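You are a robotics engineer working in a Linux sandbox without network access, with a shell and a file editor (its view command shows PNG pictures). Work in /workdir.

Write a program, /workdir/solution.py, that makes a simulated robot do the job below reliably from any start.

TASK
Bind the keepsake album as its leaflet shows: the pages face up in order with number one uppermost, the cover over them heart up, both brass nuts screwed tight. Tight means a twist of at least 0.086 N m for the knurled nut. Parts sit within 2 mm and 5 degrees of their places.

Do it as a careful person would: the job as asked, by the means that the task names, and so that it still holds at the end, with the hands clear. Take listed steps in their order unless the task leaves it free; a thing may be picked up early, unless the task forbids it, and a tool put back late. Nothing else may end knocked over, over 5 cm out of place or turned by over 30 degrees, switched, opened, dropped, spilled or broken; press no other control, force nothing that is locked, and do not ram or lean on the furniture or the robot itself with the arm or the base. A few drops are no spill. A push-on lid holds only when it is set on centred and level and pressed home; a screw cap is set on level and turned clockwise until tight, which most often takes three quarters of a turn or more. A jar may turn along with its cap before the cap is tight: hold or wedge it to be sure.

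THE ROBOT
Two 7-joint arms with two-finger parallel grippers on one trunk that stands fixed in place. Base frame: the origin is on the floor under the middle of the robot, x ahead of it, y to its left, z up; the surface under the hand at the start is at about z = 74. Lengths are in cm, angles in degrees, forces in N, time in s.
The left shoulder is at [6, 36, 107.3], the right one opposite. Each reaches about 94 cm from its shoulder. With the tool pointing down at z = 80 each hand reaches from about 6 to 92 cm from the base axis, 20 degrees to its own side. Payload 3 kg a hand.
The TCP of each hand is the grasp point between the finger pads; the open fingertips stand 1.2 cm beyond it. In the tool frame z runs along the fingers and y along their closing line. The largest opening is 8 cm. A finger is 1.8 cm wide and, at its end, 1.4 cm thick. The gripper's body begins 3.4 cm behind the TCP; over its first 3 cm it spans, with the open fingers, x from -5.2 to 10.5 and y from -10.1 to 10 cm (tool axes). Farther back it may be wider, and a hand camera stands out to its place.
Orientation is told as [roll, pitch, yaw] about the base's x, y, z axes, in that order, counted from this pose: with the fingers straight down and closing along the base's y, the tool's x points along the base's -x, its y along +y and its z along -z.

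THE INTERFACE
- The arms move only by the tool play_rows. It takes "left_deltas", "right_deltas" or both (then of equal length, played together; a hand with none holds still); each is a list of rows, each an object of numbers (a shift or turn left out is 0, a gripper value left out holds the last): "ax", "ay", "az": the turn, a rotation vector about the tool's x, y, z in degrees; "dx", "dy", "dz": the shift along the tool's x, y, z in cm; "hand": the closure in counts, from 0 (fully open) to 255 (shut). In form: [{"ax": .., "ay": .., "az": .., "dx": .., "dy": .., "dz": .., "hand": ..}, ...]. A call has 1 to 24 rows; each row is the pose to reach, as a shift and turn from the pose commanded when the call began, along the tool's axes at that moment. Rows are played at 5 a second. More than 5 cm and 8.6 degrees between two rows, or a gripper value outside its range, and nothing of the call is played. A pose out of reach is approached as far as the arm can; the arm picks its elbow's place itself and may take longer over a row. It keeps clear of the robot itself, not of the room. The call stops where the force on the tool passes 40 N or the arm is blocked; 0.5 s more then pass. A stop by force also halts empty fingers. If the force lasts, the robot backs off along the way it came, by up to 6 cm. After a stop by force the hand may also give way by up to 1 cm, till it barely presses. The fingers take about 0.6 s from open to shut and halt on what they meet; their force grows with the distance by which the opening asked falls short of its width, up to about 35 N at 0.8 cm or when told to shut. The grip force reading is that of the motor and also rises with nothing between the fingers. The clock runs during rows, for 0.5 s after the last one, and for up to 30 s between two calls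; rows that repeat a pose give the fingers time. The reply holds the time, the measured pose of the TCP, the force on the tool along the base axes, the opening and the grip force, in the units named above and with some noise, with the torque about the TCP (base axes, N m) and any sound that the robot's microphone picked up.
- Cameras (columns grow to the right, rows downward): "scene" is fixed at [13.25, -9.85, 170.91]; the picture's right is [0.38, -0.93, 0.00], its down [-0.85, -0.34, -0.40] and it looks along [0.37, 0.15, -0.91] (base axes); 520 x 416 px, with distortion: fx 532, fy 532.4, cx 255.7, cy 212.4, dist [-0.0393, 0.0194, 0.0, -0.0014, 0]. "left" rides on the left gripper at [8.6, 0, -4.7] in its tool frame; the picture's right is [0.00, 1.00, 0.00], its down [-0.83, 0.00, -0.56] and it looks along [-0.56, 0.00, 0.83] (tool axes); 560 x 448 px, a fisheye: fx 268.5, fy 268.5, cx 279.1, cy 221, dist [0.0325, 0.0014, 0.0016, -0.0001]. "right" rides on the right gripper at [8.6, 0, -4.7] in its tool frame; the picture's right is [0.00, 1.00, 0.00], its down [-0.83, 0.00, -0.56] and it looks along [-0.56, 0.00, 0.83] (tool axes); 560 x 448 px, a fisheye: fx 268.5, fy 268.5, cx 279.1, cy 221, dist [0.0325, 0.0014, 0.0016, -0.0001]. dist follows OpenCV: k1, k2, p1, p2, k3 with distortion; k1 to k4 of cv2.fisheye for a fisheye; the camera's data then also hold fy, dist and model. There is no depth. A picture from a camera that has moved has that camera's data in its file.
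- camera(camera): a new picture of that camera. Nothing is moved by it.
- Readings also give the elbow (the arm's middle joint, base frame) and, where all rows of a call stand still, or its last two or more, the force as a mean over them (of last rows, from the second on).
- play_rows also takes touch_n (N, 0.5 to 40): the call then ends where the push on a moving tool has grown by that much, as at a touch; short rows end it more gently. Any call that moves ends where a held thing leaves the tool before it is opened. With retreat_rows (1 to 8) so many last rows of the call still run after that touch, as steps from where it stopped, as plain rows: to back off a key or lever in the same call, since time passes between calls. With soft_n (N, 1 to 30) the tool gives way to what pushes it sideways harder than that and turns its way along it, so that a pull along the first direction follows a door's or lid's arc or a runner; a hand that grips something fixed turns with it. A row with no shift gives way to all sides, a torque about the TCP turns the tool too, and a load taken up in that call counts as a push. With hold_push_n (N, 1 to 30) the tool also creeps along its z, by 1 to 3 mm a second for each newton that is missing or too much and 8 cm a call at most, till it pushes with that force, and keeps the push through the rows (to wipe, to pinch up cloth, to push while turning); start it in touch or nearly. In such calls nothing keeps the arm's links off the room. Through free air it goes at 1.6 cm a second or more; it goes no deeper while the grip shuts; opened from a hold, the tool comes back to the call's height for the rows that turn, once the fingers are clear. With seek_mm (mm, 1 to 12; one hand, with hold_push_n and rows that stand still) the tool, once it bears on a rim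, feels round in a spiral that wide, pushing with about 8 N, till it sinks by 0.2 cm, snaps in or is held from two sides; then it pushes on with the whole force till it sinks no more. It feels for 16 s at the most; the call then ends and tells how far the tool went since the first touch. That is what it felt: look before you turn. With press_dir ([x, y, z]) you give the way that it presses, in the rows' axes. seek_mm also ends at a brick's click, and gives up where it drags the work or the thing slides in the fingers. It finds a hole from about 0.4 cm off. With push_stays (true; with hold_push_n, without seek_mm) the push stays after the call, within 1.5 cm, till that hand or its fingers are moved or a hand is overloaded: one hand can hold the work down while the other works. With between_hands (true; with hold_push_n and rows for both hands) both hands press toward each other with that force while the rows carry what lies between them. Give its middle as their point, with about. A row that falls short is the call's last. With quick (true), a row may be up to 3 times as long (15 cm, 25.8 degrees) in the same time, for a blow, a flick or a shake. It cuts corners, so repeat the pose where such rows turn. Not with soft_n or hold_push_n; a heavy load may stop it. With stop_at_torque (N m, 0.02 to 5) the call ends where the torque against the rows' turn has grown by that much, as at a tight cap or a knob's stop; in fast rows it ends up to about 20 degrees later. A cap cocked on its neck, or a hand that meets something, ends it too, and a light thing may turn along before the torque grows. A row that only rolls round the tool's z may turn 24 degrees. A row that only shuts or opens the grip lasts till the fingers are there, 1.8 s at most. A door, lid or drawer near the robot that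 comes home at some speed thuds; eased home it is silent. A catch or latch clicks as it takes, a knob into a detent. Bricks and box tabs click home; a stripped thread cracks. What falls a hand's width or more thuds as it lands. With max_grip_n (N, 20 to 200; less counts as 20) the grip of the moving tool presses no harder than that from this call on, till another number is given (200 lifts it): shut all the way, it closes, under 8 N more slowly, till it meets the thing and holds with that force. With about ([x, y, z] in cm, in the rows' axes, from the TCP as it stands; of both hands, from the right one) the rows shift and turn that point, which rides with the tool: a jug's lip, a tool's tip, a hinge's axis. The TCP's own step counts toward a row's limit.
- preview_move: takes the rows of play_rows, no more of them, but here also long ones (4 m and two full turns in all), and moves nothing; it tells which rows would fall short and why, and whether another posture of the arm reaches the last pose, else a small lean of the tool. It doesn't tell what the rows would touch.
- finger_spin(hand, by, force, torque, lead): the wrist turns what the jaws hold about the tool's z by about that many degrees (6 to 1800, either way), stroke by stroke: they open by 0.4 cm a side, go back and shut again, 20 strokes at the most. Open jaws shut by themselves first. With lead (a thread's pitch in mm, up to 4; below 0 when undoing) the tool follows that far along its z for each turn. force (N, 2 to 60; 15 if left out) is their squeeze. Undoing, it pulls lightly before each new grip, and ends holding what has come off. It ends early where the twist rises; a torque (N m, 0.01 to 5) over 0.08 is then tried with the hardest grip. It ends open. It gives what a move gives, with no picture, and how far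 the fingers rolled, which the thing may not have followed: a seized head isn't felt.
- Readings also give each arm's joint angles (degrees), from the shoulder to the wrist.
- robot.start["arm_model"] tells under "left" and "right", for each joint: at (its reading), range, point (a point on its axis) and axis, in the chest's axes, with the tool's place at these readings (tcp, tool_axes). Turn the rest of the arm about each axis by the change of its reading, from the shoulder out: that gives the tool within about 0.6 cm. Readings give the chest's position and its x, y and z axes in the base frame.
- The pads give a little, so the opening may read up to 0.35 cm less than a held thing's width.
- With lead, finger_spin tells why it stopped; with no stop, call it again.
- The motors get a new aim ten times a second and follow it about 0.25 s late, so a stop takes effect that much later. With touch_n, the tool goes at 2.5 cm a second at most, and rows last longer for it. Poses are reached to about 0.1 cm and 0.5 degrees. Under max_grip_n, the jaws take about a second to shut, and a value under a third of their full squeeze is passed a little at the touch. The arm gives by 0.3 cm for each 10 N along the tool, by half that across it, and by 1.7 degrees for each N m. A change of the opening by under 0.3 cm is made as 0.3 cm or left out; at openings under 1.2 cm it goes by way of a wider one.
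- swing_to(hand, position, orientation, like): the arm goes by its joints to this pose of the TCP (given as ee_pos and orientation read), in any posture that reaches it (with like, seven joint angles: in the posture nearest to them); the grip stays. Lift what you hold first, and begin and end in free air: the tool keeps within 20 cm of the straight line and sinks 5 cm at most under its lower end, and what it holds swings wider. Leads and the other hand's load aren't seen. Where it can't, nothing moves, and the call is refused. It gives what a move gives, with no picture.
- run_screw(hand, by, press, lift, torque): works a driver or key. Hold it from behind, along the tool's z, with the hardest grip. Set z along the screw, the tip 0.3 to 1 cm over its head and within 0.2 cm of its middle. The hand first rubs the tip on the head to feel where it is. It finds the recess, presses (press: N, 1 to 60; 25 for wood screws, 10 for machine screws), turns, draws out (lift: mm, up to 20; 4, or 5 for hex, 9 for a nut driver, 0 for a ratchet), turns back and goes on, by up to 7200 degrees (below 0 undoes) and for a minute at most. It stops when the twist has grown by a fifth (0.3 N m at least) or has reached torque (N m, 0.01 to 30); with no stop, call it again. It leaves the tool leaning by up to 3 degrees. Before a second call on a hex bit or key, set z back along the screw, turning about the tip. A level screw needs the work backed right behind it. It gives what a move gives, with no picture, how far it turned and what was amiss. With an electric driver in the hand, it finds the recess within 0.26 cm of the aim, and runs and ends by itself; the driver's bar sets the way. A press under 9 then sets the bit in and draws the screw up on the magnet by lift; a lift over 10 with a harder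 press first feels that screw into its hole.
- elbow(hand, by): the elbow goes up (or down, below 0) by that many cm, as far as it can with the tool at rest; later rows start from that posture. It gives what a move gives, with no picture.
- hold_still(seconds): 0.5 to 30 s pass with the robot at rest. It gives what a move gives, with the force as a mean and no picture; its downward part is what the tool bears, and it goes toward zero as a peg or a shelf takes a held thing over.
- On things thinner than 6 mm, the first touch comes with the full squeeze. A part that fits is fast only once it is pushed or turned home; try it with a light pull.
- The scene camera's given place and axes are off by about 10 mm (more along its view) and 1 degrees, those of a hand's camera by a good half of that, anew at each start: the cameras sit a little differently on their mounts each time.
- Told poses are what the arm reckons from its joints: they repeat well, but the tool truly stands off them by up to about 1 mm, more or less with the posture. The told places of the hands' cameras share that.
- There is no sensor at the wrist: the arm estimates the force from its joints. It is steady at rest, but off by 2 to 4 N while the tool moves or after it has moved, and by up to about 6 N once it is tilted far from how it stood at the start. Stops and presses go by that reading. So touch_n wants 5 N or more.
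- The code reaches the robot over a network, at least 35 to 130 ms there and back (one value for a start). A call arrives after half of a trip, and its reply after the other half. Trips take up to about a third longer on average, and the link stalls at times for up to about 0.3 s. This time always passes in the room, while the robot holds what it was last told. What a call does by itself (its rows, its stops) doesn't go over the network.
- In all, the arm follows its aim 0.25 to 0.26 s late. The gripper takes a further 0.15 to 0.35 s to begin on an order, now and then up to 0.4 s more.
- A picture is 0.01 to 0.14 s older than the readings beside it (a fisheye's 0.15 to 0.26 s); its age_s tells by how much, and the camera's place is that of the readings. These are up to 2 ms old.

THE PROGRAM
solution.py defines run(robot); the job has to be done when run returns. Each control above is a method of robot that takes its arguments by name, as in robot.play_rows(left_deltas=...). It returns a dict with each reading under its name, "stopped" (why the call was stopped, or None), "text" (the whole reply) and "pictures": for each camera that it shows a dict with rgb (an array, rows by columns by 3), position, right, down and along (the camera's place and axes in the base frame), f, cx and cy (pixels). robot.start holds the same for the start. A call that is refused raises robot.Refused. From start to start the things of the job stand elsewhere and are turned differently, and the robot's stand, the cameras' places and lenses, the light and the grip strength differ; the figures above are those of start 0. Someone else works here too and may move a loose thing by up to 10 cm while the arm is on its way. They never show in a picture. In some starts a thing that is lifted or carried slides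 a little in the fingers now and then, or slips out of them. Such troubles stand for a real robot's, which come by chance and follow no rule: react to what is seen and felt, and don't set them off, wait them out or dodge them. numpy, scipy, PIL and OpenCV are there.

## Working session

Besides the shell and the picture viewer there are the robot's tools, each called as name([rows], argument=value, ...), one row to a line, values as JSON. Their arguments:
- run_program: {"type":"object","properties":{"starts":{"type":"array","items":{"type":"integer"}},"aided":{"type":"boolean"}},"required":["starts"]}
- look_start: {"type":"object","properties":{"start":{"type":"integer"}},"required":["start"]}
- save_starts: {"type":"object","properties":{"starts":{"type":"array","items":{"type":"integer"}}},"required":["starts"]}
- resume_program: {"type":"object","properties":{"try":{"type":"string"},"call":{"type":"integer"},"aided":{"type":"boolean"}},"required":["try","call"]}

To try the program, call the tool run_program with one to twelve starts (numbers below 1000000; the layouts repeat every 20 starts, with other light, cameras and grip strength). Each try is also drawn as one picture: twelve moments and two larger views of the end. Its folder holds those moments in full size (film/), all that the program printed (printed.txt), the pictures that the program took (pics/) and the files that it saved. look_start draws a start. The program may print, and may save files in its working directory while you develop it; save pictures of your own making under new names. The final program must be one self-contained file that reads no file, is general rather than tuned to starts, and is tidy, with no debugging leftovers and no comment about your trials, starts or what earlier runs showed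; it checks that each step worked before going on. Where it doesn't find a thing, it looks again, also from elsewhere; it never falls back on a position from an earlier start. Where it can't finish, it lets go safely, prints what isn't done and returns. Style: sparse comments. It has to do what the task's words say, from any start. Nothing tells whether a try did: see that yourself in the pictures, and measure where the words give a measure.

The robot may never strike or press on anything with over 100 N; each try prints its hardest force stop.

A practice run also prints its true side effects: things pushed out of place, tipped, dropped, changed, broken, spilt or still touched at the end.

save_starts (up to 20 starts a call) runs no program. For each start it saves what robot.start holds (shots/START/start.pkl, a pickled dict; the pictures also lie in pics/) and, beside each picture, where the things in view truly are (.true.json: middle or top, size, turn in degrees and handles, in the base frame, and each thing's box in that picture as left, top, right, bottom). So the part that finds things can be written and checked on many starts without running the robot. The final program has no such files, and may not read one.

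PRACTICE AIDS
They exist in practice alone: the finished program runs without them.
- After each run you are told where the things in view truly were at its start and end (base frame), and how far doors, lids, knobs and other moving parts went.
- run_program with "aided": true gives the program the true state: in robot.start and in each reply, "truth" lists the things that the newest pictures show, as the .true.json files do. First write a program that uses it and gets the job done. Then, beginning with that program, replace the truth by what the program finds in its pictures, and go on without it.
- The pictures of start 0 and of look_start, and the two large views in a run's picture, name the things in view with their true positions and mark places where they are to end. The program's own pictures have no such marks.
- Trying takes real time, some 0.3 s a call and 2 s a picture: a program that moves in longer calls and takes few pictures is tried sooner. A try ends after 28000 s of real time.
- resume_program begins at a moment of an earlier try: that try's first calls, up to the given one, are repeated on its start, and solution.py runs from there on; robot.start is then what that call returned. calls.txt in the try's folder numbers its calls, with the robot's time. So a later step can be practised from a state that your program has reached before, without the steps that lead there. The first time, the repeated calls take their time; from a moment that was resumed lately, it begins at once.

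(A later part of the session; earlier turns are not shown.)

View /workdir/dev/scenes0.png

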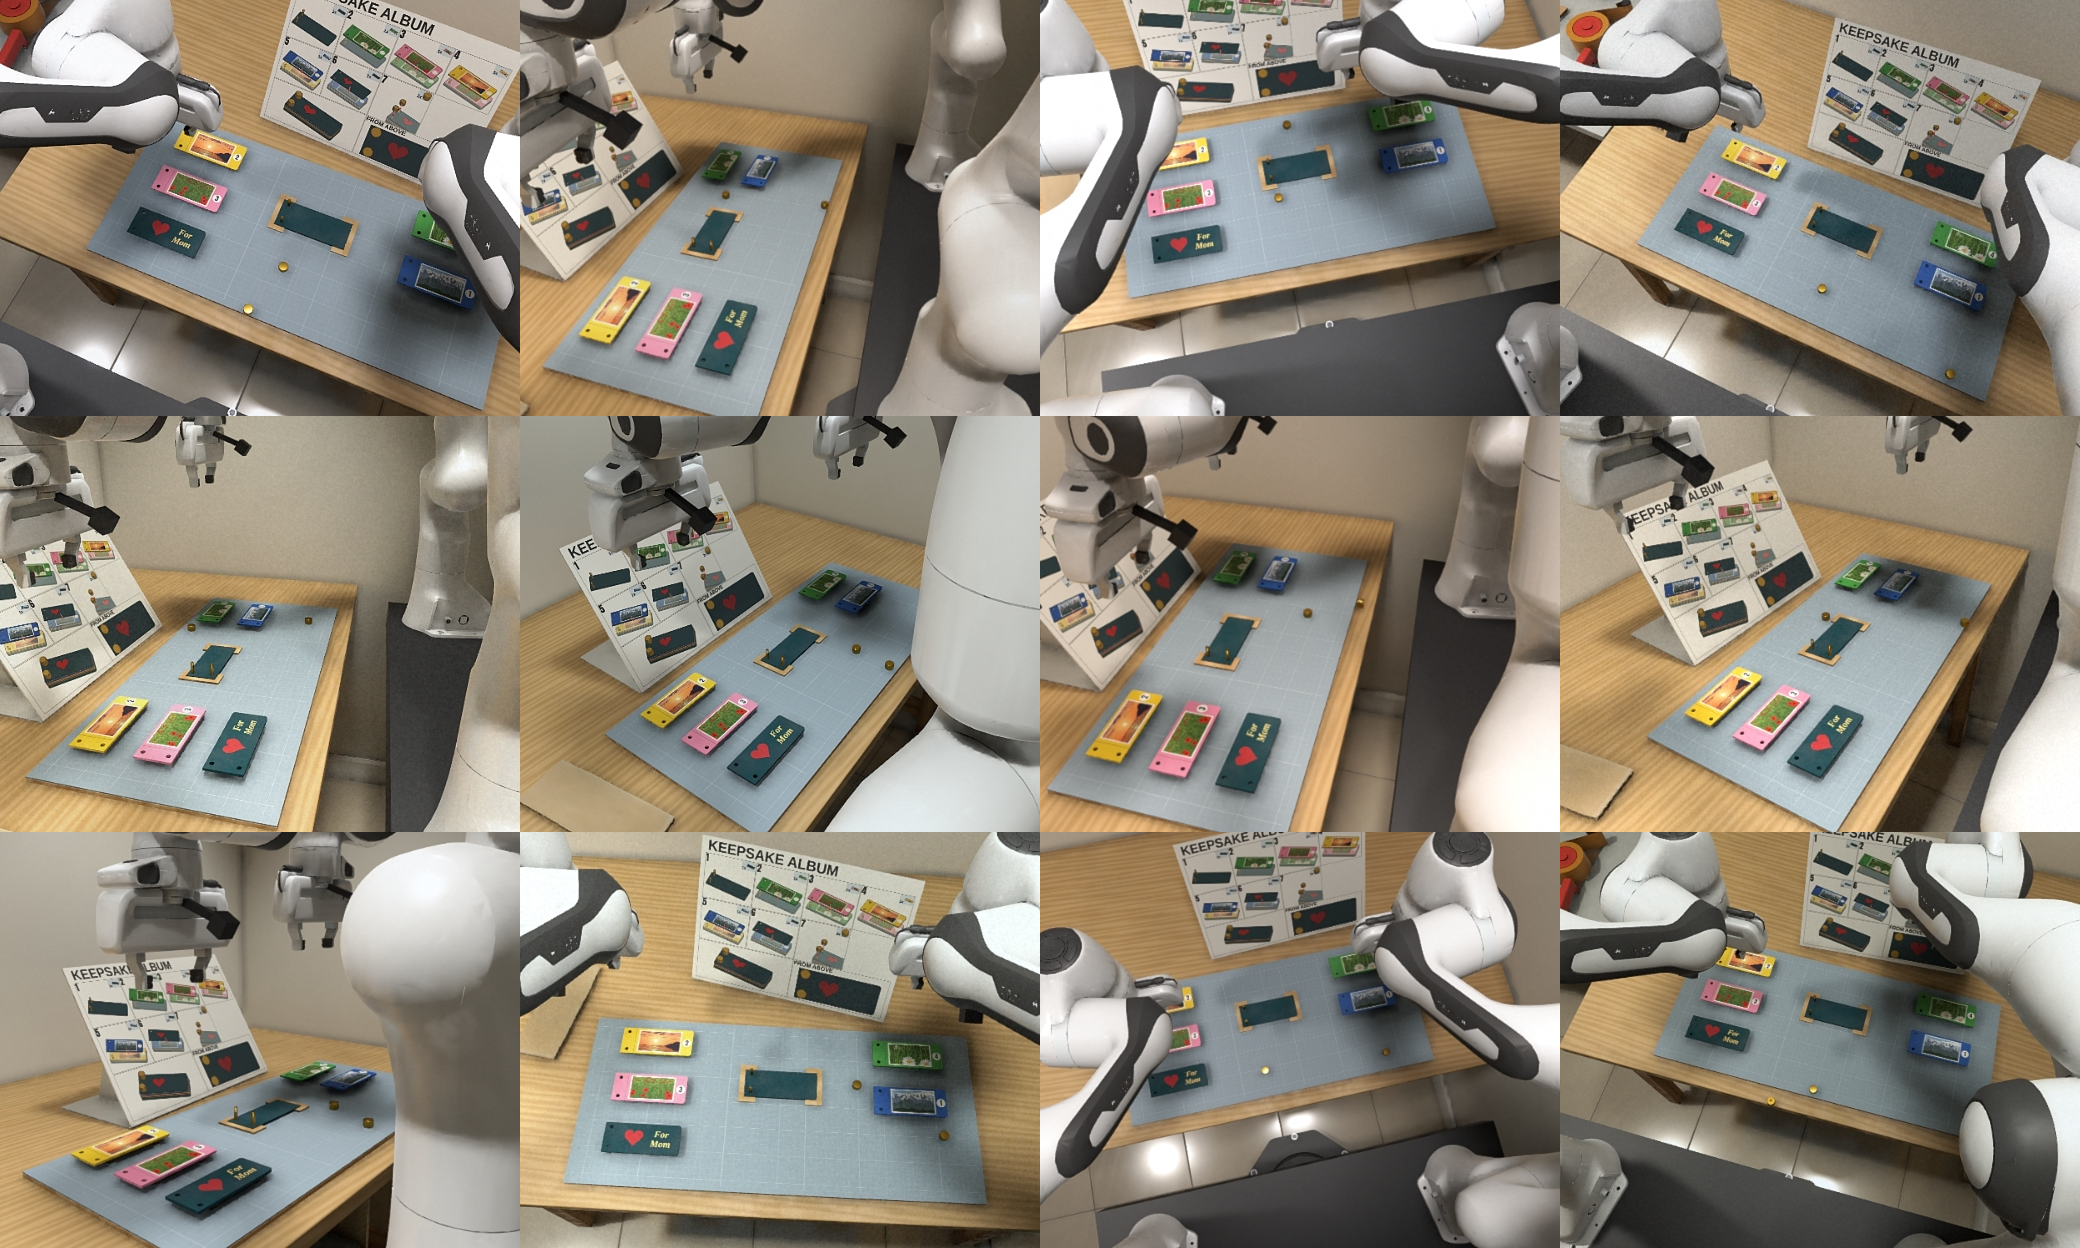

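View /workdir/dev/scenes1.png

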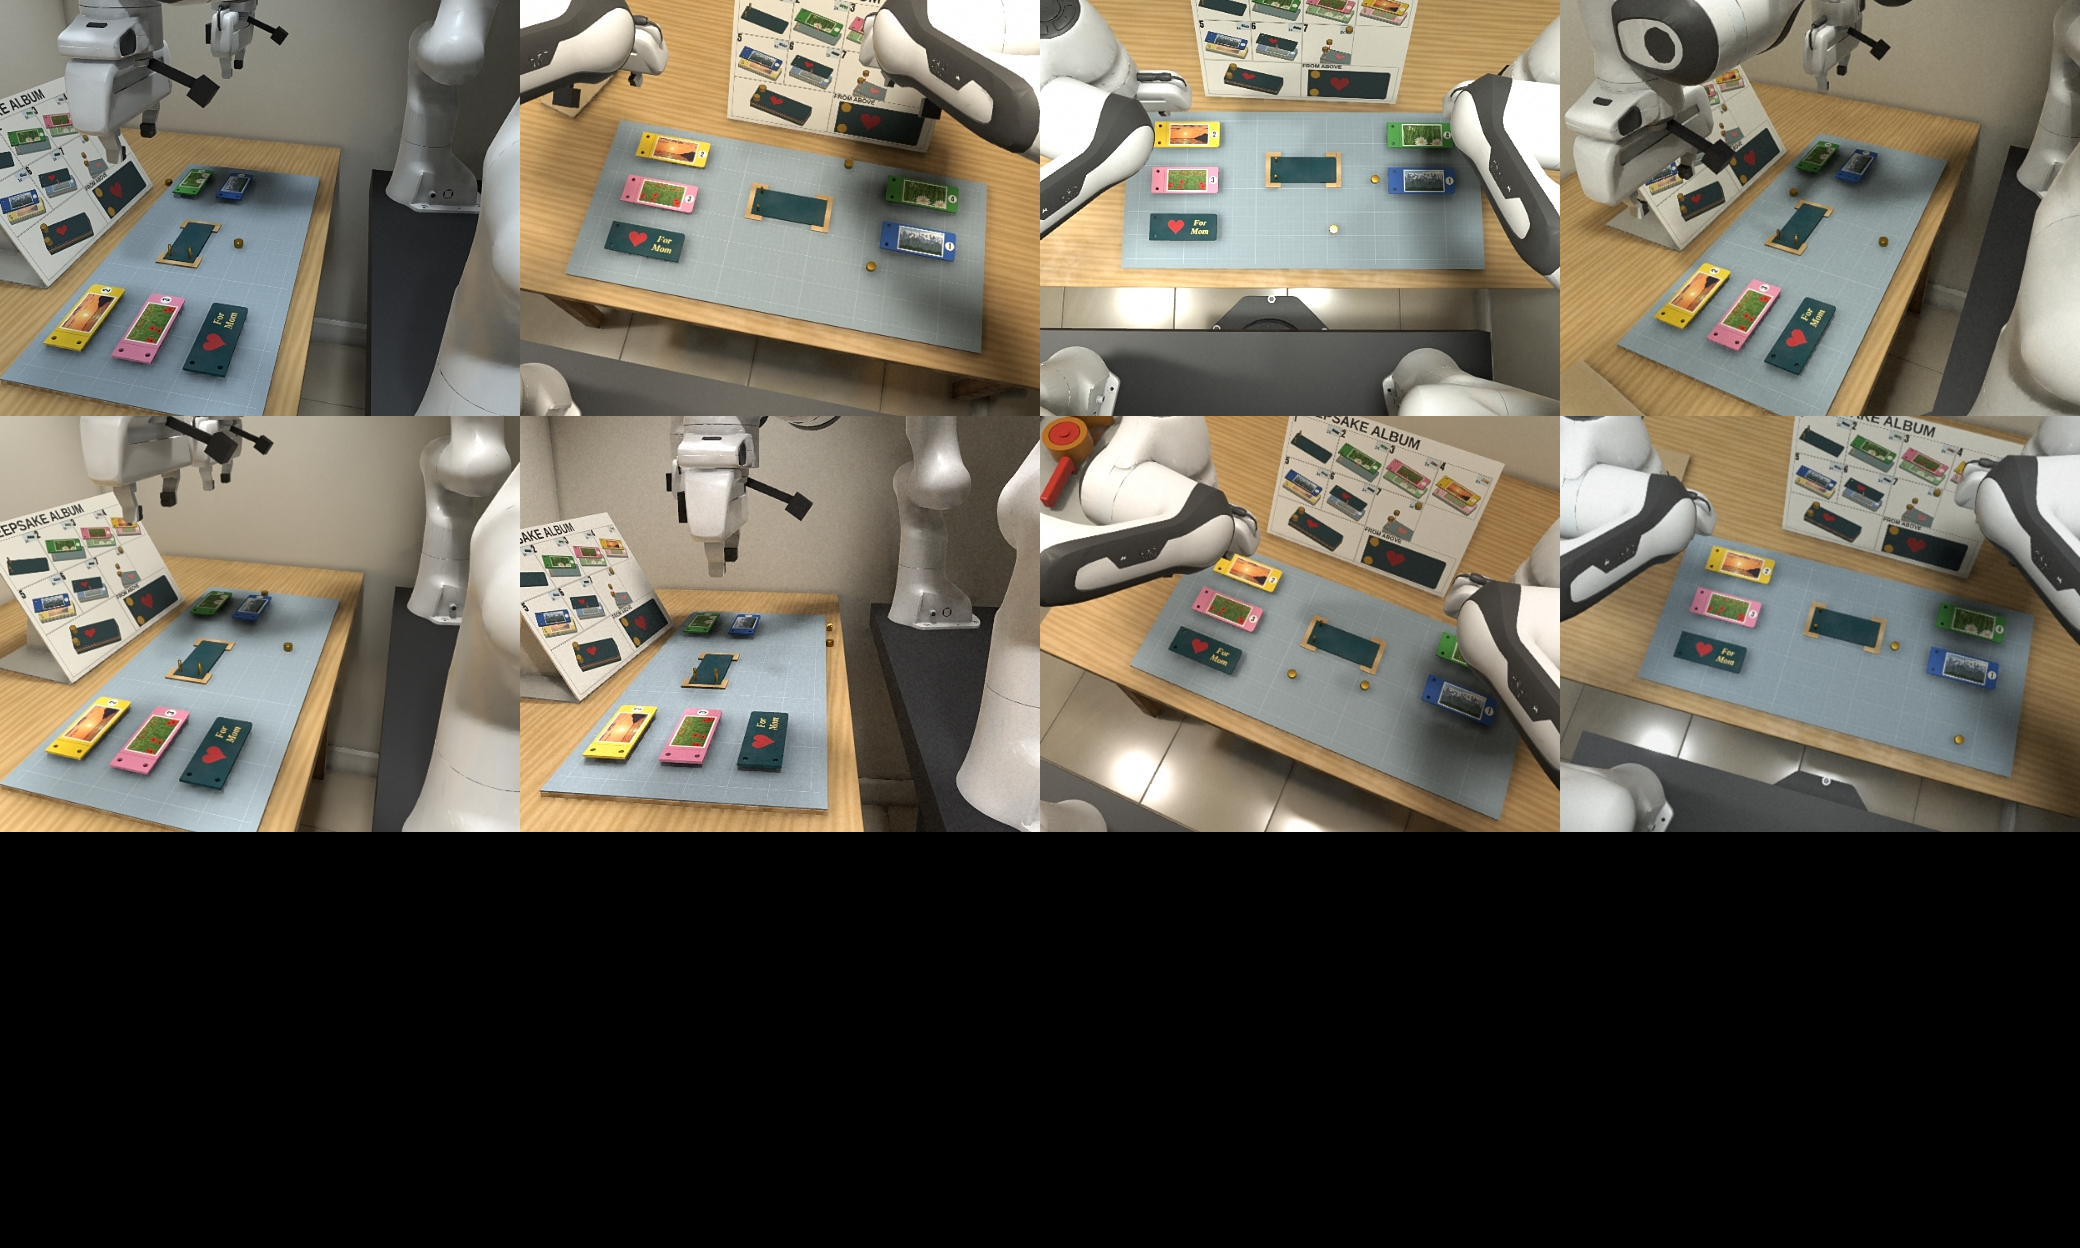

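```bash
cd /workdir; python3 -c "
from PIL import Image
a=Image.open('shots/9/pics/000_scene.png').crop((160,0,420,190)).resize((1300,950),Image.LANCZOS); a.save('dev/leaf.png')
"
```

```text
(no output)
```

View /workdir/dev/leaf.png

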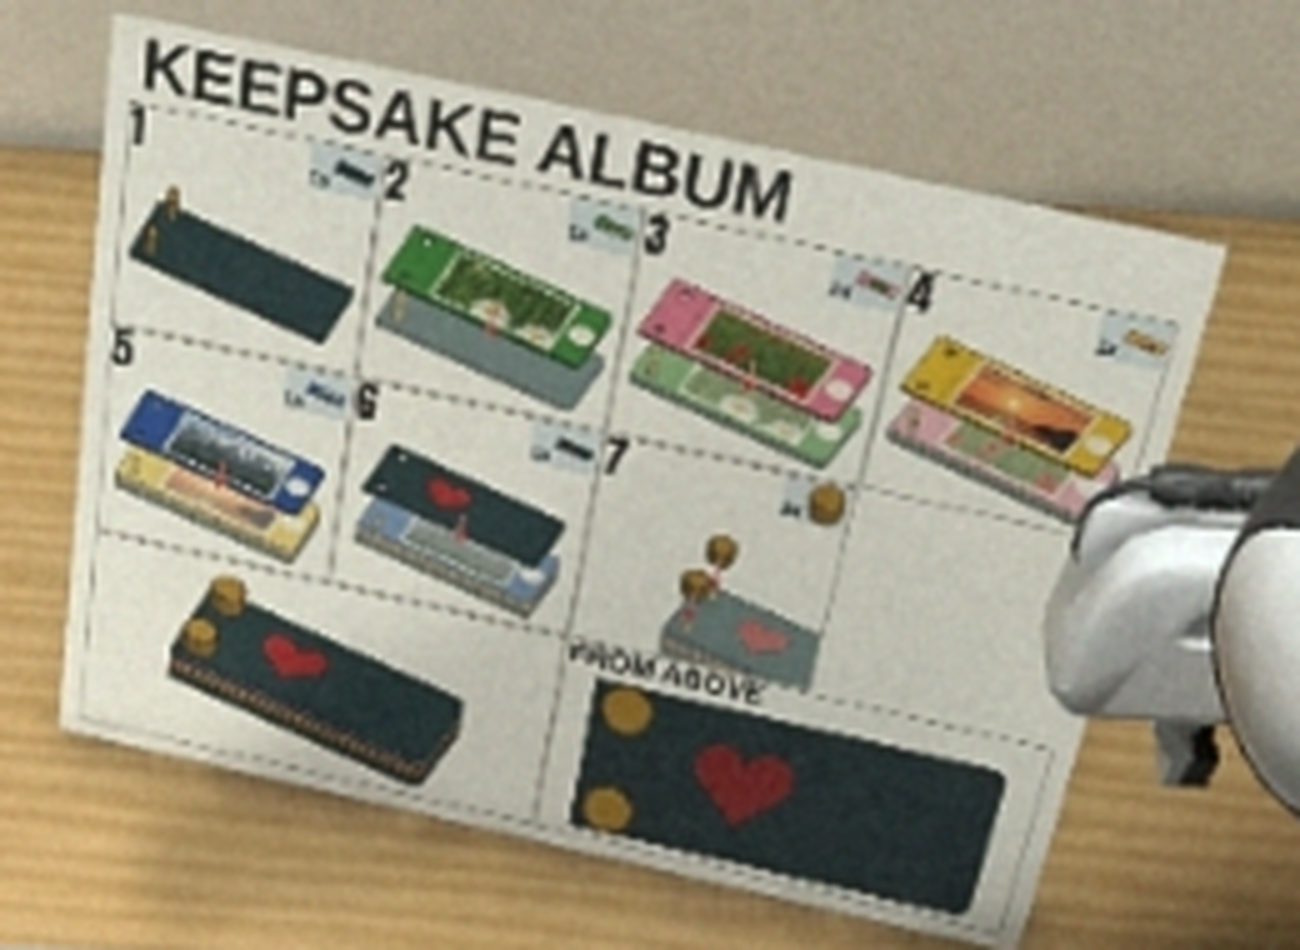

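```bash
cd /workdir; cat > dev/lib0.py <<'E'
import numpy as np, time, pickle
from scipy.spatial.transform import Rotation as Rot
R0=np.diag([-1.,1,-1])
def ori(r=0,p=0,y=0): return Rot.from_euler('xyz',[r,p,y],degrees=True).as_matrix()@R0
class B:
    def __init__(s,robot):
        s.r=robot; s.last=robot.start; s.n=0; s.log=[]
    def pose(s,h): return np.array(s.last[h+'_ee_pos']),ori(*s.last[h+'_orientation'])
    def call(s,name,**k):
        o=getattr(s.r,name)(**k)
        if 'left_ee_pos' in o or 'right_ee_pos' in o: s.last={**s.last,**o}
        return o
    def rows(s,h,p,R,step=4.0,turn=8.0,hand=None):
        p0,Ra=s.pose(h); d=Ra.T@(np.array(p,float)-p0); w=Rot.from_matrix(Ra.T@R).as_rotvec(degrees=True)
        n=int(max(1,np.ceil(np.linalg.norm(d)/step),np.ceil(np.linalg.norm(w)/turn)))
        out=[]
        for i in range(1,n+1):
            f=i/n; r=dict(zip(('dx','dy','dz','ax','ay','az'),map(float,[*(d*f),*(w*f)])))
            if hand is not None: r['hand']=hand
            out.append(r)
        return out
    def go(s,h,p,R=None,step=4.0,turn=8.0,hand=None,**k):
        if R is None: R=s.pose(h)[1]
        while True:
            rows=s.rows(h,p,R,step,turn,hand)
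            o=s.call('play_rows',**{h+'_deltas':rows[:24]},**k)
            if o['stopped']: print('STOP',o['stopped'])
            if len(rows)<=24 or o['stopped']: return o
    def grip(s,h,c,**k): return s.call('play_rows',**{h+'_deltas':[{'hand':c}]*2},**k)
    def snap(s,c,tag):
        o=s.call('camera',camera=c); s.log.append((tag,c,o['pictures'][c],{k:v for k,v in s.last.items() if k not in('pictures',)})); return o
    def save(s): pickle.dump(s.log,open('log.pkl','wb'))
E
cat dev/lib0.py - > solution.py <<'E'
def run(robot):
    b=B(robot)
    h='left'
    o=b.go(h,[52.7,19.4,90],ori(0,0,-90)); print(o['text']); print(o.keys(), o['pictures'].keys())
    t=time.time(); o=b.snap(h,'a'); print(o['text'],o.keys(),time.time()-t)
    b.go(h,[52.7,19.4,82]); b.snap(h,'b')
    b.go(h,[52.7,19.4,78]); b.snap(h,'c')
    b.go(h,[52.7,19.4,86])
    b.go(h,[55.2,-5.6,86]); b.snap(h,'d')
    b.go(h,[55.2,-5.6,80]); b.snap(h,'e')
    b.go(h,[55.2,-1.6,79.5]); b.snap(h,'f')
    b.go(h,[55.2,-1.6,84])
    b.go(h,[44.8,-9,84]);b.go(h,[44.8,-9,78]); b.snap(h,'g')
    b.go(h,[44.8,-3.4,78]); b.snap(h,'h')
    b.go(h,[44.8,6,82]); o=b.grip(h,255); print(o['text']); b.snap(h,'i')
    o=b.grip(h,128); print(o['text']); b.snap(h,'j')
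    b.grip(h,0)
    b.go(h,[46,10,84]); b.go(h,[46,10,79],ori(0,0,90),turn=8); b.snap(h,'k')
    b.go(h,[52,22,98],ori(0,0,0))
    h='right'
    for p in ([62.7,-30.6,84],[55.2,-5.6,84],[50.2,4.4,84],[50.2,8,78]):
        for y in(-90,90):
            print(p,y,robot.preview_move(right_deltas=b.rows(h,p,ori(0,0,y),step=100,turn=100))['text'])
    o=b.go(h,[55.2,-25,90],ori(0,0,-90)); print(o['text'])
    o=b.go(h,[55.2,-5.6,84],ori(0,0,-90)); print(o['text'])
    o=b.go(h,[50.2,4.4,84],ori(0,0,-90)); print(o['text'])
    b.snap('scene','l')
    b.save()
E
```

```text
(no output)
```

run_program(starts=[0], aided=true)

```text
start 0: the program ran to its end; ended at 39 s after 41 calls; force stops 1, the hardest at 54 N; side effects: none; picture: runs/002_start0/film.png
truly, at the start (base frame, cm): page four middle [62.7, -30.6, 76.1], turned -90.0 degrees; page three middle [52.7, 19.4, 76.1], turned -90.0 degrees; page two middle [62.7, 19.4, 76.1], turned -90.0 degrees; page one middle [52.7, -30.6, 76.1], turned -90.0 degrees; front cover middle [42.7, 19.4, 76.1], turned -90.0 degrees; knurled nut middle [35.0, -0.5, 75.5], turned -69.0 degrees; knurled nut middle [44.8, -3.4, 75.5], turned -28.0 degrees; back cover with posts middle [55.2, -5.6, 76.3], turned -90.0 degrees; keepsake album project board middle [51.2, -5.6, 74.9], turned -90.0 degrees; cardboard base middle [71.0, 42.4, 74.5], turned 90.0 degrees; keepsake album leaflet middle [82.7, -8.1, 87.3], turned -94.0 degrees
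truly, at the end (base frame, cm): page four middle [62.7, -30.6, 76.1], turned -90.0 degrees; page three middle [52.7, 19.4, 76.1], turned -90.0 degrees; page two middle [62.7, 19.4, 76.1], turned -90.0 degrees; page one middle [52.7, -30.6, 76.1], turned -90.0 degrees; front cover middle [42.7, 19.4, 76.1], turned -90.0 degrees; knurled nut middle [35.0, -0.5, 75.5], turned -69.0 degrees; knurled nut middle [44.8, -3.4, 75.5], turned -28.0 degrees; back cover with posts middle [55.2, -5.6, 76.3], turned -90.0 degrees; keepsake album project board middle [51.2, -5.6, 74.9], turned -90.0 degrees; keepsake album leaflet middle [82.7, -8.1, 87.3], turned -94.0 degrees; cardboard base middle [71.0, 42.4, 74.5], turned 90.0 degrees
96]
right_orientation: [-0.1, 0.0, -90.1]
right_ft_force: [3.2, 0.9, 2.2]
right_wrist_torque: [0.02, 0.45, 0.18]
right_width: 7.99
right_grip_force: 0.0
right_joint angles: [5.8, 8.5, 6.7, 136.4, -1.7, 35.2, 103.9]
right_elbow: [18.61, -33.81, 137.28]
right joints allow a turn about the tool's z of: [10.0, -320.0]
chest position: [-0.01, 0.02, 107.3]
chest axes: [[1.0, 0.0, 0.0], [0.0, 1.0, -0.0001], [0.0, 0.0001, 1.0]]
t: 37.3
left_ee_pos: [47.24, 12.52, 83.02]
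left_orientation: [0.2, -0.4, 71.4]
left_ft_force: [-0.4, 0.9, 1.4]
left_wrist_torque: [-0.12, 0.14, 0.02]
left_width: 7.99
left_grip_force: 0.1
left_joint angles: [-53.9, 78.1, 82.0, 134.8, -87.0, 76.4, -208.8]
left_elbow: [31.0, 56.29, 112.69]
right_ee_pos: [55.25, -5.66, 84.08]
right_orientation: [-0.1, 0.0, -90.0]
right_ft_force: [-0.6, 0.8, 1.5]
right_wrist_torque: [-0.08, 0.05, -0.04]
right_width: 7.99
right_grip_force: 0.1
right_joint angles: [37.3, 25.6, -5.5, 121.0, 4.4, 33.6, 118.7]
right_elbow: [23.2, -23.9, 132.19]
right joints allow a turn about the tool's z of: [30.0, -360.0]
chest position: [-0.01, -0.01, 107.3]
chest axes: [[1.0, 0.0001, 0.0], [-0.0001, 1.0, 0.0002], [0.0, -0.0002, 1.0]]
STOP stopped in row 3 (right hand): the force on the tool passed its limit at 54 N (the readings are from after the stop) (hand on the other arm); the commanded pose is now the measured one
t: 38.6
left_ee_pos: [47.42, 13.78, 82.85]
left_orientation: [-1.6, 2.3, 75.3]
left_ft_force: [0.4, 2.1, -1.5]
left_wrist_torque: [-0.21, -0.02, -0.1]
left_width: 7.99
left_grip_force: 0.1
left_joint angles: [-57.7, 79.1, 81.4, 136.8, -89.0, 73.5, -206.4]
left_elbow: [29.58, 58.12, 112.1]
right_ee_pos: [52.31, -0.18, 83.85]
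right_orientation: [-1.2, 3.0, -93.6]
right_ft_force: [-0.6, 2.5, -1.2]
right_wrist_torque: [-0.16, 0.05, 0.14]
right_width: 7.99
right_grip_force: 0.0
right_joint angles: [55.4, 27.8, -17.9, 119.8, 20.6, 34.1, 115.9]
right_elbow: [20.39, -19.62, 131.61]
right hand out of reach, approached as far as the arm can: row 3 (row 3: the arm would meet the other arm; short by 0.8 cm and 0.0 degrees)
right joints allow a turn about the tool's z of: [10.0, -360.0]
chest position: [-0.07, 0.13, 107.29]
chest axes: [[1.0, 0.0001, 0.0007], [-0.0001, 1.0, -0.0012], [-0.0007, 0.0012, 1.0]]
stops so far: 1, the hardest at 54 N
stopped in row 3 (right hand): the force on the tool passed its limit at 54 N (the readings are from after the stop) (hand on the other arm); the commanded pose is now the measured one
```

```bash
cd /workdir/runs/002_start0; ls . pics | head -60; cut -c1-400 calls.txt | head -50; grep -v -E "^(chest|right_|left_(ft|wrist|elbow))" printed.txt | cut -c1-600 | head -90
```

```text
.:
calls.txt
film
film.png
log.pkl
pics
printed.txt
solution.py

pics:
000_left.json
000_left.png
000_right.json
000_right.png
000_scene.json
000_scene.png
002_left.json
002_left.png
004_left.json
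004_left.png
007_left.json
007_left.png
010_left.json
010_left.png
012_left.json
012_left.png
015_left.json
015_left.png
019_left.json
019_left.png
021_left.json
021_left.png
025_left.json
025_left.png
027_left.json
027_left.png
033_left.json
033_left.png
047_scene.json
047_scene.png
1 3.1 s play_rows
2 3.3 s camera
3 4.5 s play_rows
4 4.6 s camera
5 5.7 s play_rows
6 5.8 s camera
7 6.9 s play_rows
8 9.0 s play_rows
9 9.2 s camera
10 10.2 s play_rows
11 10.4 s camera
12 11.4 s play_rows
13 11.6 s camera
14 12.7 s play_rows
15 14.1 s play_rows
16 15.2 s play_rows
17 15.3 s camera
18 16.4 s play_rows
19 16.5 s camera
20 17.8 s play_rows
21 19.6 s play_rows
22 19.8 s camera
23 21.3 s play_rows
24 21.4 s camera
25 23.1 s play_rows
26 24.2 s play_rows
27 29.4 s play_rows
28 29.6 s camera
29 31.2 s play_rows
30 31.4 s preview_move
31 31.5 s preview_move
32 31.6 s preview_move
33 31.8 s preview_move
34 31.9 s preview_move
35 32.1 s preview_move
36 32.2 s preview_move
37 32.4 s preview_move
38 35.4 s play_rows
39 37.3 s play_rows
40 38.6 s play_rows
41 38.7 s camera
t: 3.1
left_ee_pos: [52.7, 19.42, 89.95]
left_orientation: [0.0, -0.2, -90.1]
left_width: 7.99
left_grip_force: 0.0
left_joint angles: [9.8, 7.4, 9.5, 138.2, -1.8, 34.5, -69.3]
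left joints allow a turn about the tool's z of: [140.0, -190.0]
dict_keys(['stopped', 'text', 't', 'left_ee_pos', 'left_orientation', 'left_ft_force', 'left_wrist_torque', 'left_width', 'left_grip_force', 'left_joint angles', 'left_elbow', 'right_ee_pos', 'right_orientation', 'right_ft_force', 'right_wrist_torque', 'right_width', 'right_grip_force', 'right_joint angles', 'right_elbow', "left joints allow a turn about the tool's z of", 'chest position', 'chest axes', 'truth', 'pictures']) dict_keys([])
taken dict_keys(['stopped', 'text', 'taken', 'truth', 'pictures']) 1.863208293914795
t: 19.6
left_ee_pos: [44.78, 5.93, 81.99]
left_orientation: [0.0, -0.2, -90.0]
left_mean force: [1.36, 0.29, -1.49]
left_width: 0.0
left_grip_force: 25.5
left_joint angles: [22.1, 18.7, 14.1, 138.8, -11.1, 23.3, -44.4]
left joints allow a turn about the tool's z of: [200.0, -210.0]
t: 21.3
left_ee_pos: [44.78, 5.93, 81.99]
left_orientation: [0.0, -0.2, -90.0]
left_mean force: [1.42, 0.33, -1.52]
left_width: 4.01
left_grip_force: 0.1
left_joint angles: [22.1, 18.7, 14.1, 138.8, -11.1, 23.3, -44.4]
left joints allow a turn about the tool's z of: [200.0, -210.0]
[62.7, -30.6, 84] -90 every row is in reach
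[62.7, -30.6, 84] 90 every row is in reach
[55.2, -5.6, 84] -90 every row is in reach
[55.2, -5.6, 84] 90 every row is in reach
[50.2, 4.4, 84] -90 right hand would fall short: row 1 (row 1: the arm would meet the other arm; short by 0.7 cm and 2.0 degrees; no clear posture reaches the last pose from here; it does with the tool turned by [11.0, 11.0, 0.0] degrees about the base axes)
[50.2, 4.4, 84] 90 right hand would fall short: row 1 (row 1: the arm would meet the other arm; short by 0.4 cm and 1.0 degrees; no clear posture reaches the last pose from here; it does with the tool turned by [0.0, 15.0, 0.0] degrees about the base axes)
[50.2, 8, 78] -90 right hand would fall short: row 1 (row 1: the arm would meet the other arm; short by 5.0 cm and 10.0 degrees; no clear posture reaches the last pose from here; it does with the tool turned by [15.0, 0.0, 0.0] degrees about the base axes)
[50.2, 8, 78] 90 right hand would fall short: row 1 (row 1: the arm would meet the other arm; short by 5.0 cm and 10.0 degrees; no clear posture reaches the last pose from here; it does with the tool turned by [15.0, 0.0, 0.0] degrees about the base axes)
t: 35.4
left_ee_pos: [47.25, 12.54, 83.01]
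left_orientation: [0.2, -0.4, 71.4]
left_width: 7.99
left_grip_force: 0.1
left_joint angles: [-53.9, 78.1, 82.0, 134.8, -87.1, 76.4, -208.8]
right joints allow a turn about the tool's z of: [10.0, -320.0]
t: 37.3
left_ee_pos: [47.24, 12.52, 83.02]
left_orientation: [0.2, -0.4, 71.4]
left_width: 7.99
left_grip_force: 0.1
left_joint angles: [-53.9, 78.1, 82.0, 134.8, -87.0, 76.4, -208.8]
right joints allow a turn about the tool's z of: [30.0, -360.0]
STOP stopped in row 3 (right hand): the force on the tool passed its limit at 54 N (the readings are from after the stop) (hand on the other arm); the commanded pose is now the measured one
t: 38.6
left_ee_pos: [47.42, 13.78, 82.85]
left_orientation: [-1.6, 2.3, 75.3]
left_width: 7.99
left_grip_force: 0.1
left_joint angles: [-57.7, 79.1, 81.4, 136.8, -89.0, 73.5, -206.4]
right hand out of reach, approached as far as the arm can: row 3 (row 3: the arm would meet the other arm; short by 0.8 cm and 0.0 degrees)
right joints allow a turn about the tool's z of: [10.0, -360.0]
stops so far: 1, the hardest at 54 N
stopped in row 3 (right hand): the force on the tool passed its limit at 54 N (the readings are from after the stop) (hand on the other arm); the commanded pose is now the measured one
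```

```bash
cd /workdir; cat > dev/mont.py <<'E'
import sys,pickle
from PIL import Image,ImageDraw
def mont(ims,out,cols=3,labels=None,scale=1):
    ims=[Image.fromarray(i) if not isinstance(i,Image.Image) else i for i in ims]
    if scale!=1: ims=[i.resize((int(i.width*scale),int(i.height*scale)),Image.LANCZOS) for i in ims]
    w=max(i.width for i in ims);h=max(i.height for i in ims)
    W=Image.new('RGB',(w*cols,h*((len(ims)+cols-1)//cols)))
    for k,i in enumerate(ims):
        W.paste(i,(k%cols*w,k//cols*h))
        if labels: ImageDraw.Draw(W).text((k%cols*w+3,k//cols*h+3),str(labels[k]),fill=(255,255,0))
    W.save(out)
if __name__=='__main__':
    L=pickle.load(open(sys.argv[1]+'/log.pkl','rb'))
    if len(sys.argv)>3: L=[L[int(i)] for i in sys.argv[3].split(',')]
    mont([l[2]['rgb'] for l in L],'dev/m.png',int(sys.argv[2]),[l[0] for l in L])
E
python3 dev/mont.py runs/002_start0 3 0,1,2,3,4,5,6,7,8
```

```text
(no output)
```

View /workdir/dev/m.png

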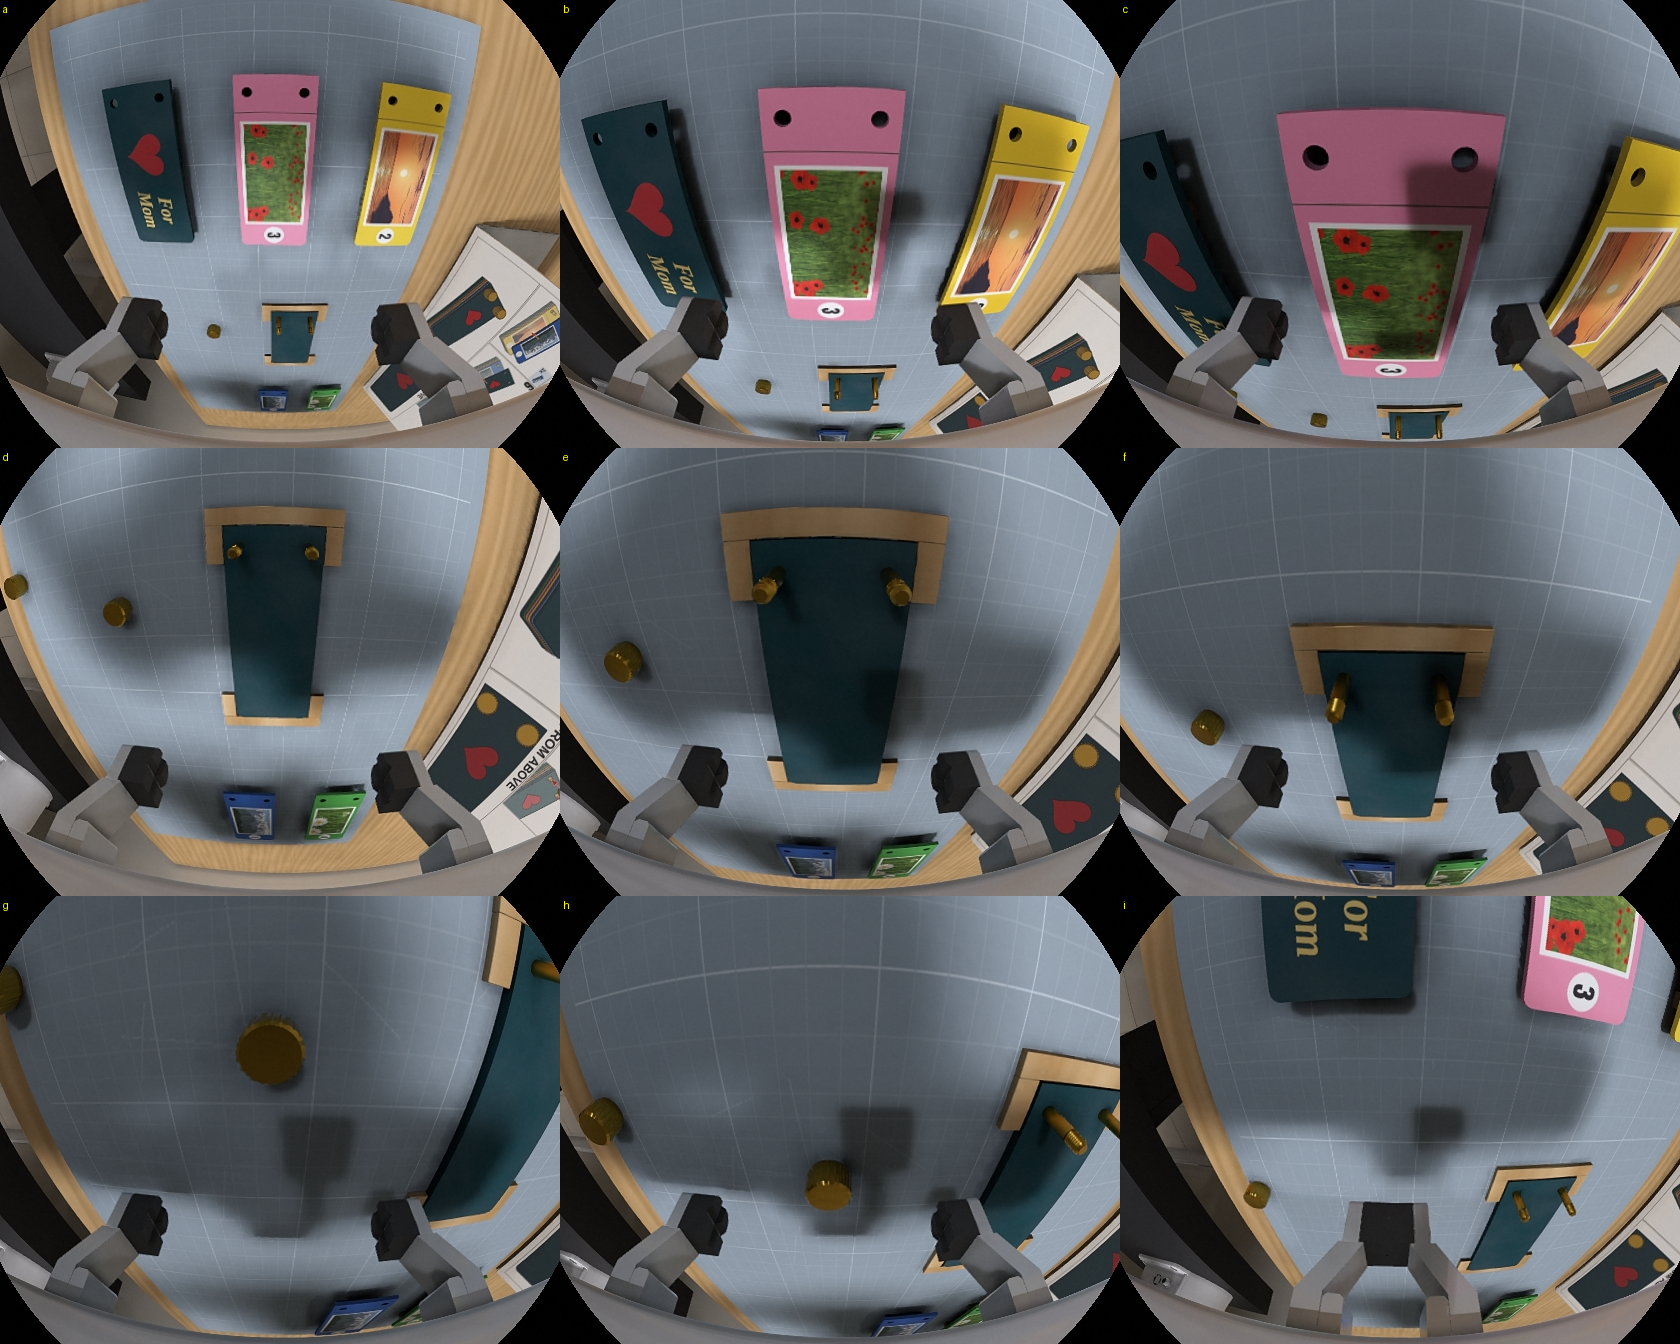

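```bash
cd /workdir; cat > dev/cam0.py <<'E'
import numpy as np, cv2, pickle
from PIL import Image
def axes(p): return np.array([p['right'],p['down'],p['along']],float)
def project(p,X):
    c=(np.asarray(X,float)-p['position'])@axes(p).T
    r=np.hypot(c[...,0],c[...,1])+1e-12; k=p['dist']
    if p['model']=='fisheye':
        t=np.arctan2(r,c[...,2]); d=t*(1+k[0]*t**2+k[1]*t**4+k[2]*t**6+k[3]*t**8)
        return np.stack([p['cx']+p['f']*d*c[...,0]/r,p['cy']+p['fy']*d*c[...,1]/r],-1)
    x=c[...,0]/c[...,2];y=c[...,1]/c[...,2];q=x*x+y*y;g=1+k[0]*q+k[1]*q*q+k[4]*q**3
    return np.stack([p['cx']+p['f']*(x*g+2*k[2]*x*y+k[3]*(q+2*x*x)),p['cy']+p['fy']*(y*g+k[2]*(q+2*y*y)+2*k[3]*x*y)],-1)
def rect(p,c,z,hx,hy,s):
    xs=c[0]+hx-np.arange(int(2*hx*s))/s; ys=c[1]+hy-np.arange(int(2*hy*s))/s
    X=np.stack(np.broadcast_arrays(xs[:,None],ys[None,:],z),-1)
    uv=project(p,X).astype(np.float32)
    return cv2.remap(p['rgb'],uv[...,0],uv[...,1],cv2.INTER_CUBIC)
E
cd dev; python3 - <<'E'
from cam0 import *
from mont import mont
L=pickle.load(open('../runs/002_start0/log.pkl','rb'))
print(L[0][3]['truth'][0])
ims=[L[2][2]['rgb'][80:240,140:400],L[4][2]['rgb'][50:210,150:410],L[5][2]['rgb'][150:310,140:400],L[7][2]['rgb'][220:380,40:300]]
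ims=[np.uint8(255*(i/255.)**0.7) for i in ims]
mont(ims,'m.png',2,scale=3.4)
E
```

```text
{'name': 'page four', 'centre': [62.7, -30.6, 76.1], 'size': [14.0, 5.6, 0.3], 'yaw': -90.0, 'tilt': 0, 'foot_top_z': [75.9, 76.2]}
```

View /workdir/dev/m.png

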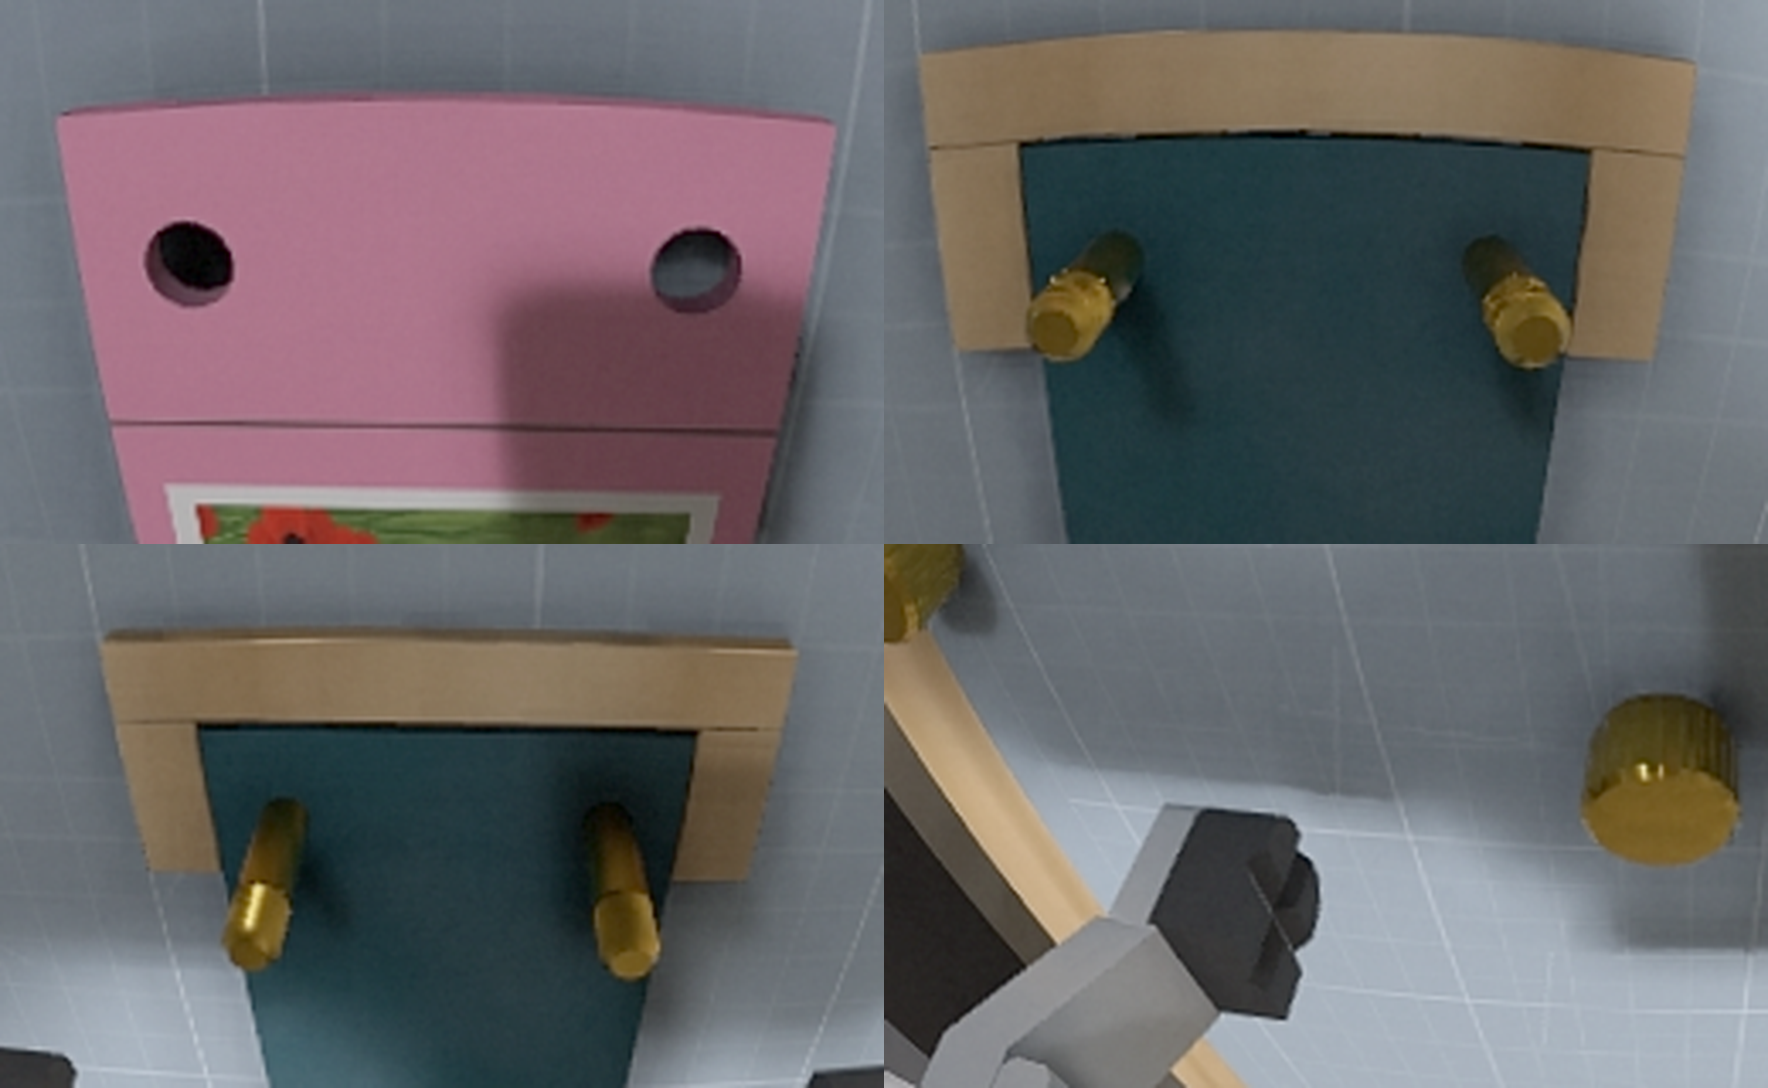

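```bash
cd /workdir/dev; cat >> cam0.py <<'E'
def ray(p,uv):
    uv=np.asarray(uv,float); x=(uv[...,0]-p['cx'])/p['f']; y=(uv[...,1]-p['cy'])/p['fy']; d=np.hypot(x,y)+1e-12;k=p['dist'];t=d.copy()
    for _ in range(8): t=d/(1+k[0]*t**2+k[1]*t**4+k[2]*t**6+k[3]*t**8)
    c=np.stack([np.sin(t)*x/d,np.sin(t)*y/d,np.cos(t)],-1)
    return c@axes(p)
def onz(p,uv,z):
    r=ray(p,uv); return p['position']+r*((z-p['position'][2])/r[...,2])[...,None]
def tri(obs):
    A=np.zeros((3,3));b=np.zeros(3)
    for p,uv in obs:
        r=ray(p,uv);M=np.eye(3)-np.outer(r,r);A+=M;b+=M@p['position']
    return np.linalg.solve(A,b)
E
python3 - <<'E'
from cam0 import *
from mont import mont
L=pickle.load(open('../runs/002_start0/log.pkl','rb'))
P=[l[2] for l in L]
f=lambda x,y,x0,y0:(x0+(x+.5)/3.4-.5,y0+(y+.5)/3.4-.5)
a=tri([(P[4],f(1052-884,329,150,50)),(P[5],f(247,953-544,140,150))]);b=tri([(P[4],f(1541-884,337,150,50)),(P[5],f(633,962-544,140,150))])
print(a,b,np.linalg.norm(a-b))
for z in (76.2,):
  q=onz(P[2],[f(189,264,140,80),f(696,271,140,80),f(60,116,140,80),f(836,126,140,80),f(145,264,140,80),f(234,264,140,80)],z);print(q)
ims=[rect(P[2],(52.7,19.4),76.2,4,8,50),rect(P[1],(52.7,19.4),76.2,4,8,50),rect(P[3],(55.2,-5.6),75.3,4,8,50),rect(P[4],(55.2,-5.6),75.3,4,8,50),rect(P[4],(55.2,-5.6),77.7,4,8,50),rect(P[5],(55.2,-5.6),77.7,4,8,50)]
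ims=[np.uint8(255*(i/255.)**0.7) for i in ims]
for i in ims:
    i[::50,::5]=255;i[::5,::50]=255
mont(ims,'m.png',2,scale=1)
E
```

```text
[53.00930043  0.78451769 77.92670683] [56.80556408  0.7235167  77.98734372] 3.7972379055156638
[[50.48396562 25.64084964 76.2       ]
 [54.42701811 25.56035679 76.2       ]
 [49.60498656 26.90374167 76.2       ]
 [55.39596603 26.78187314 76.2       ]
 [50.11746466 25.65925393 76.2       ]
 [50.84962497 25.62504408 76.2       ]]
```

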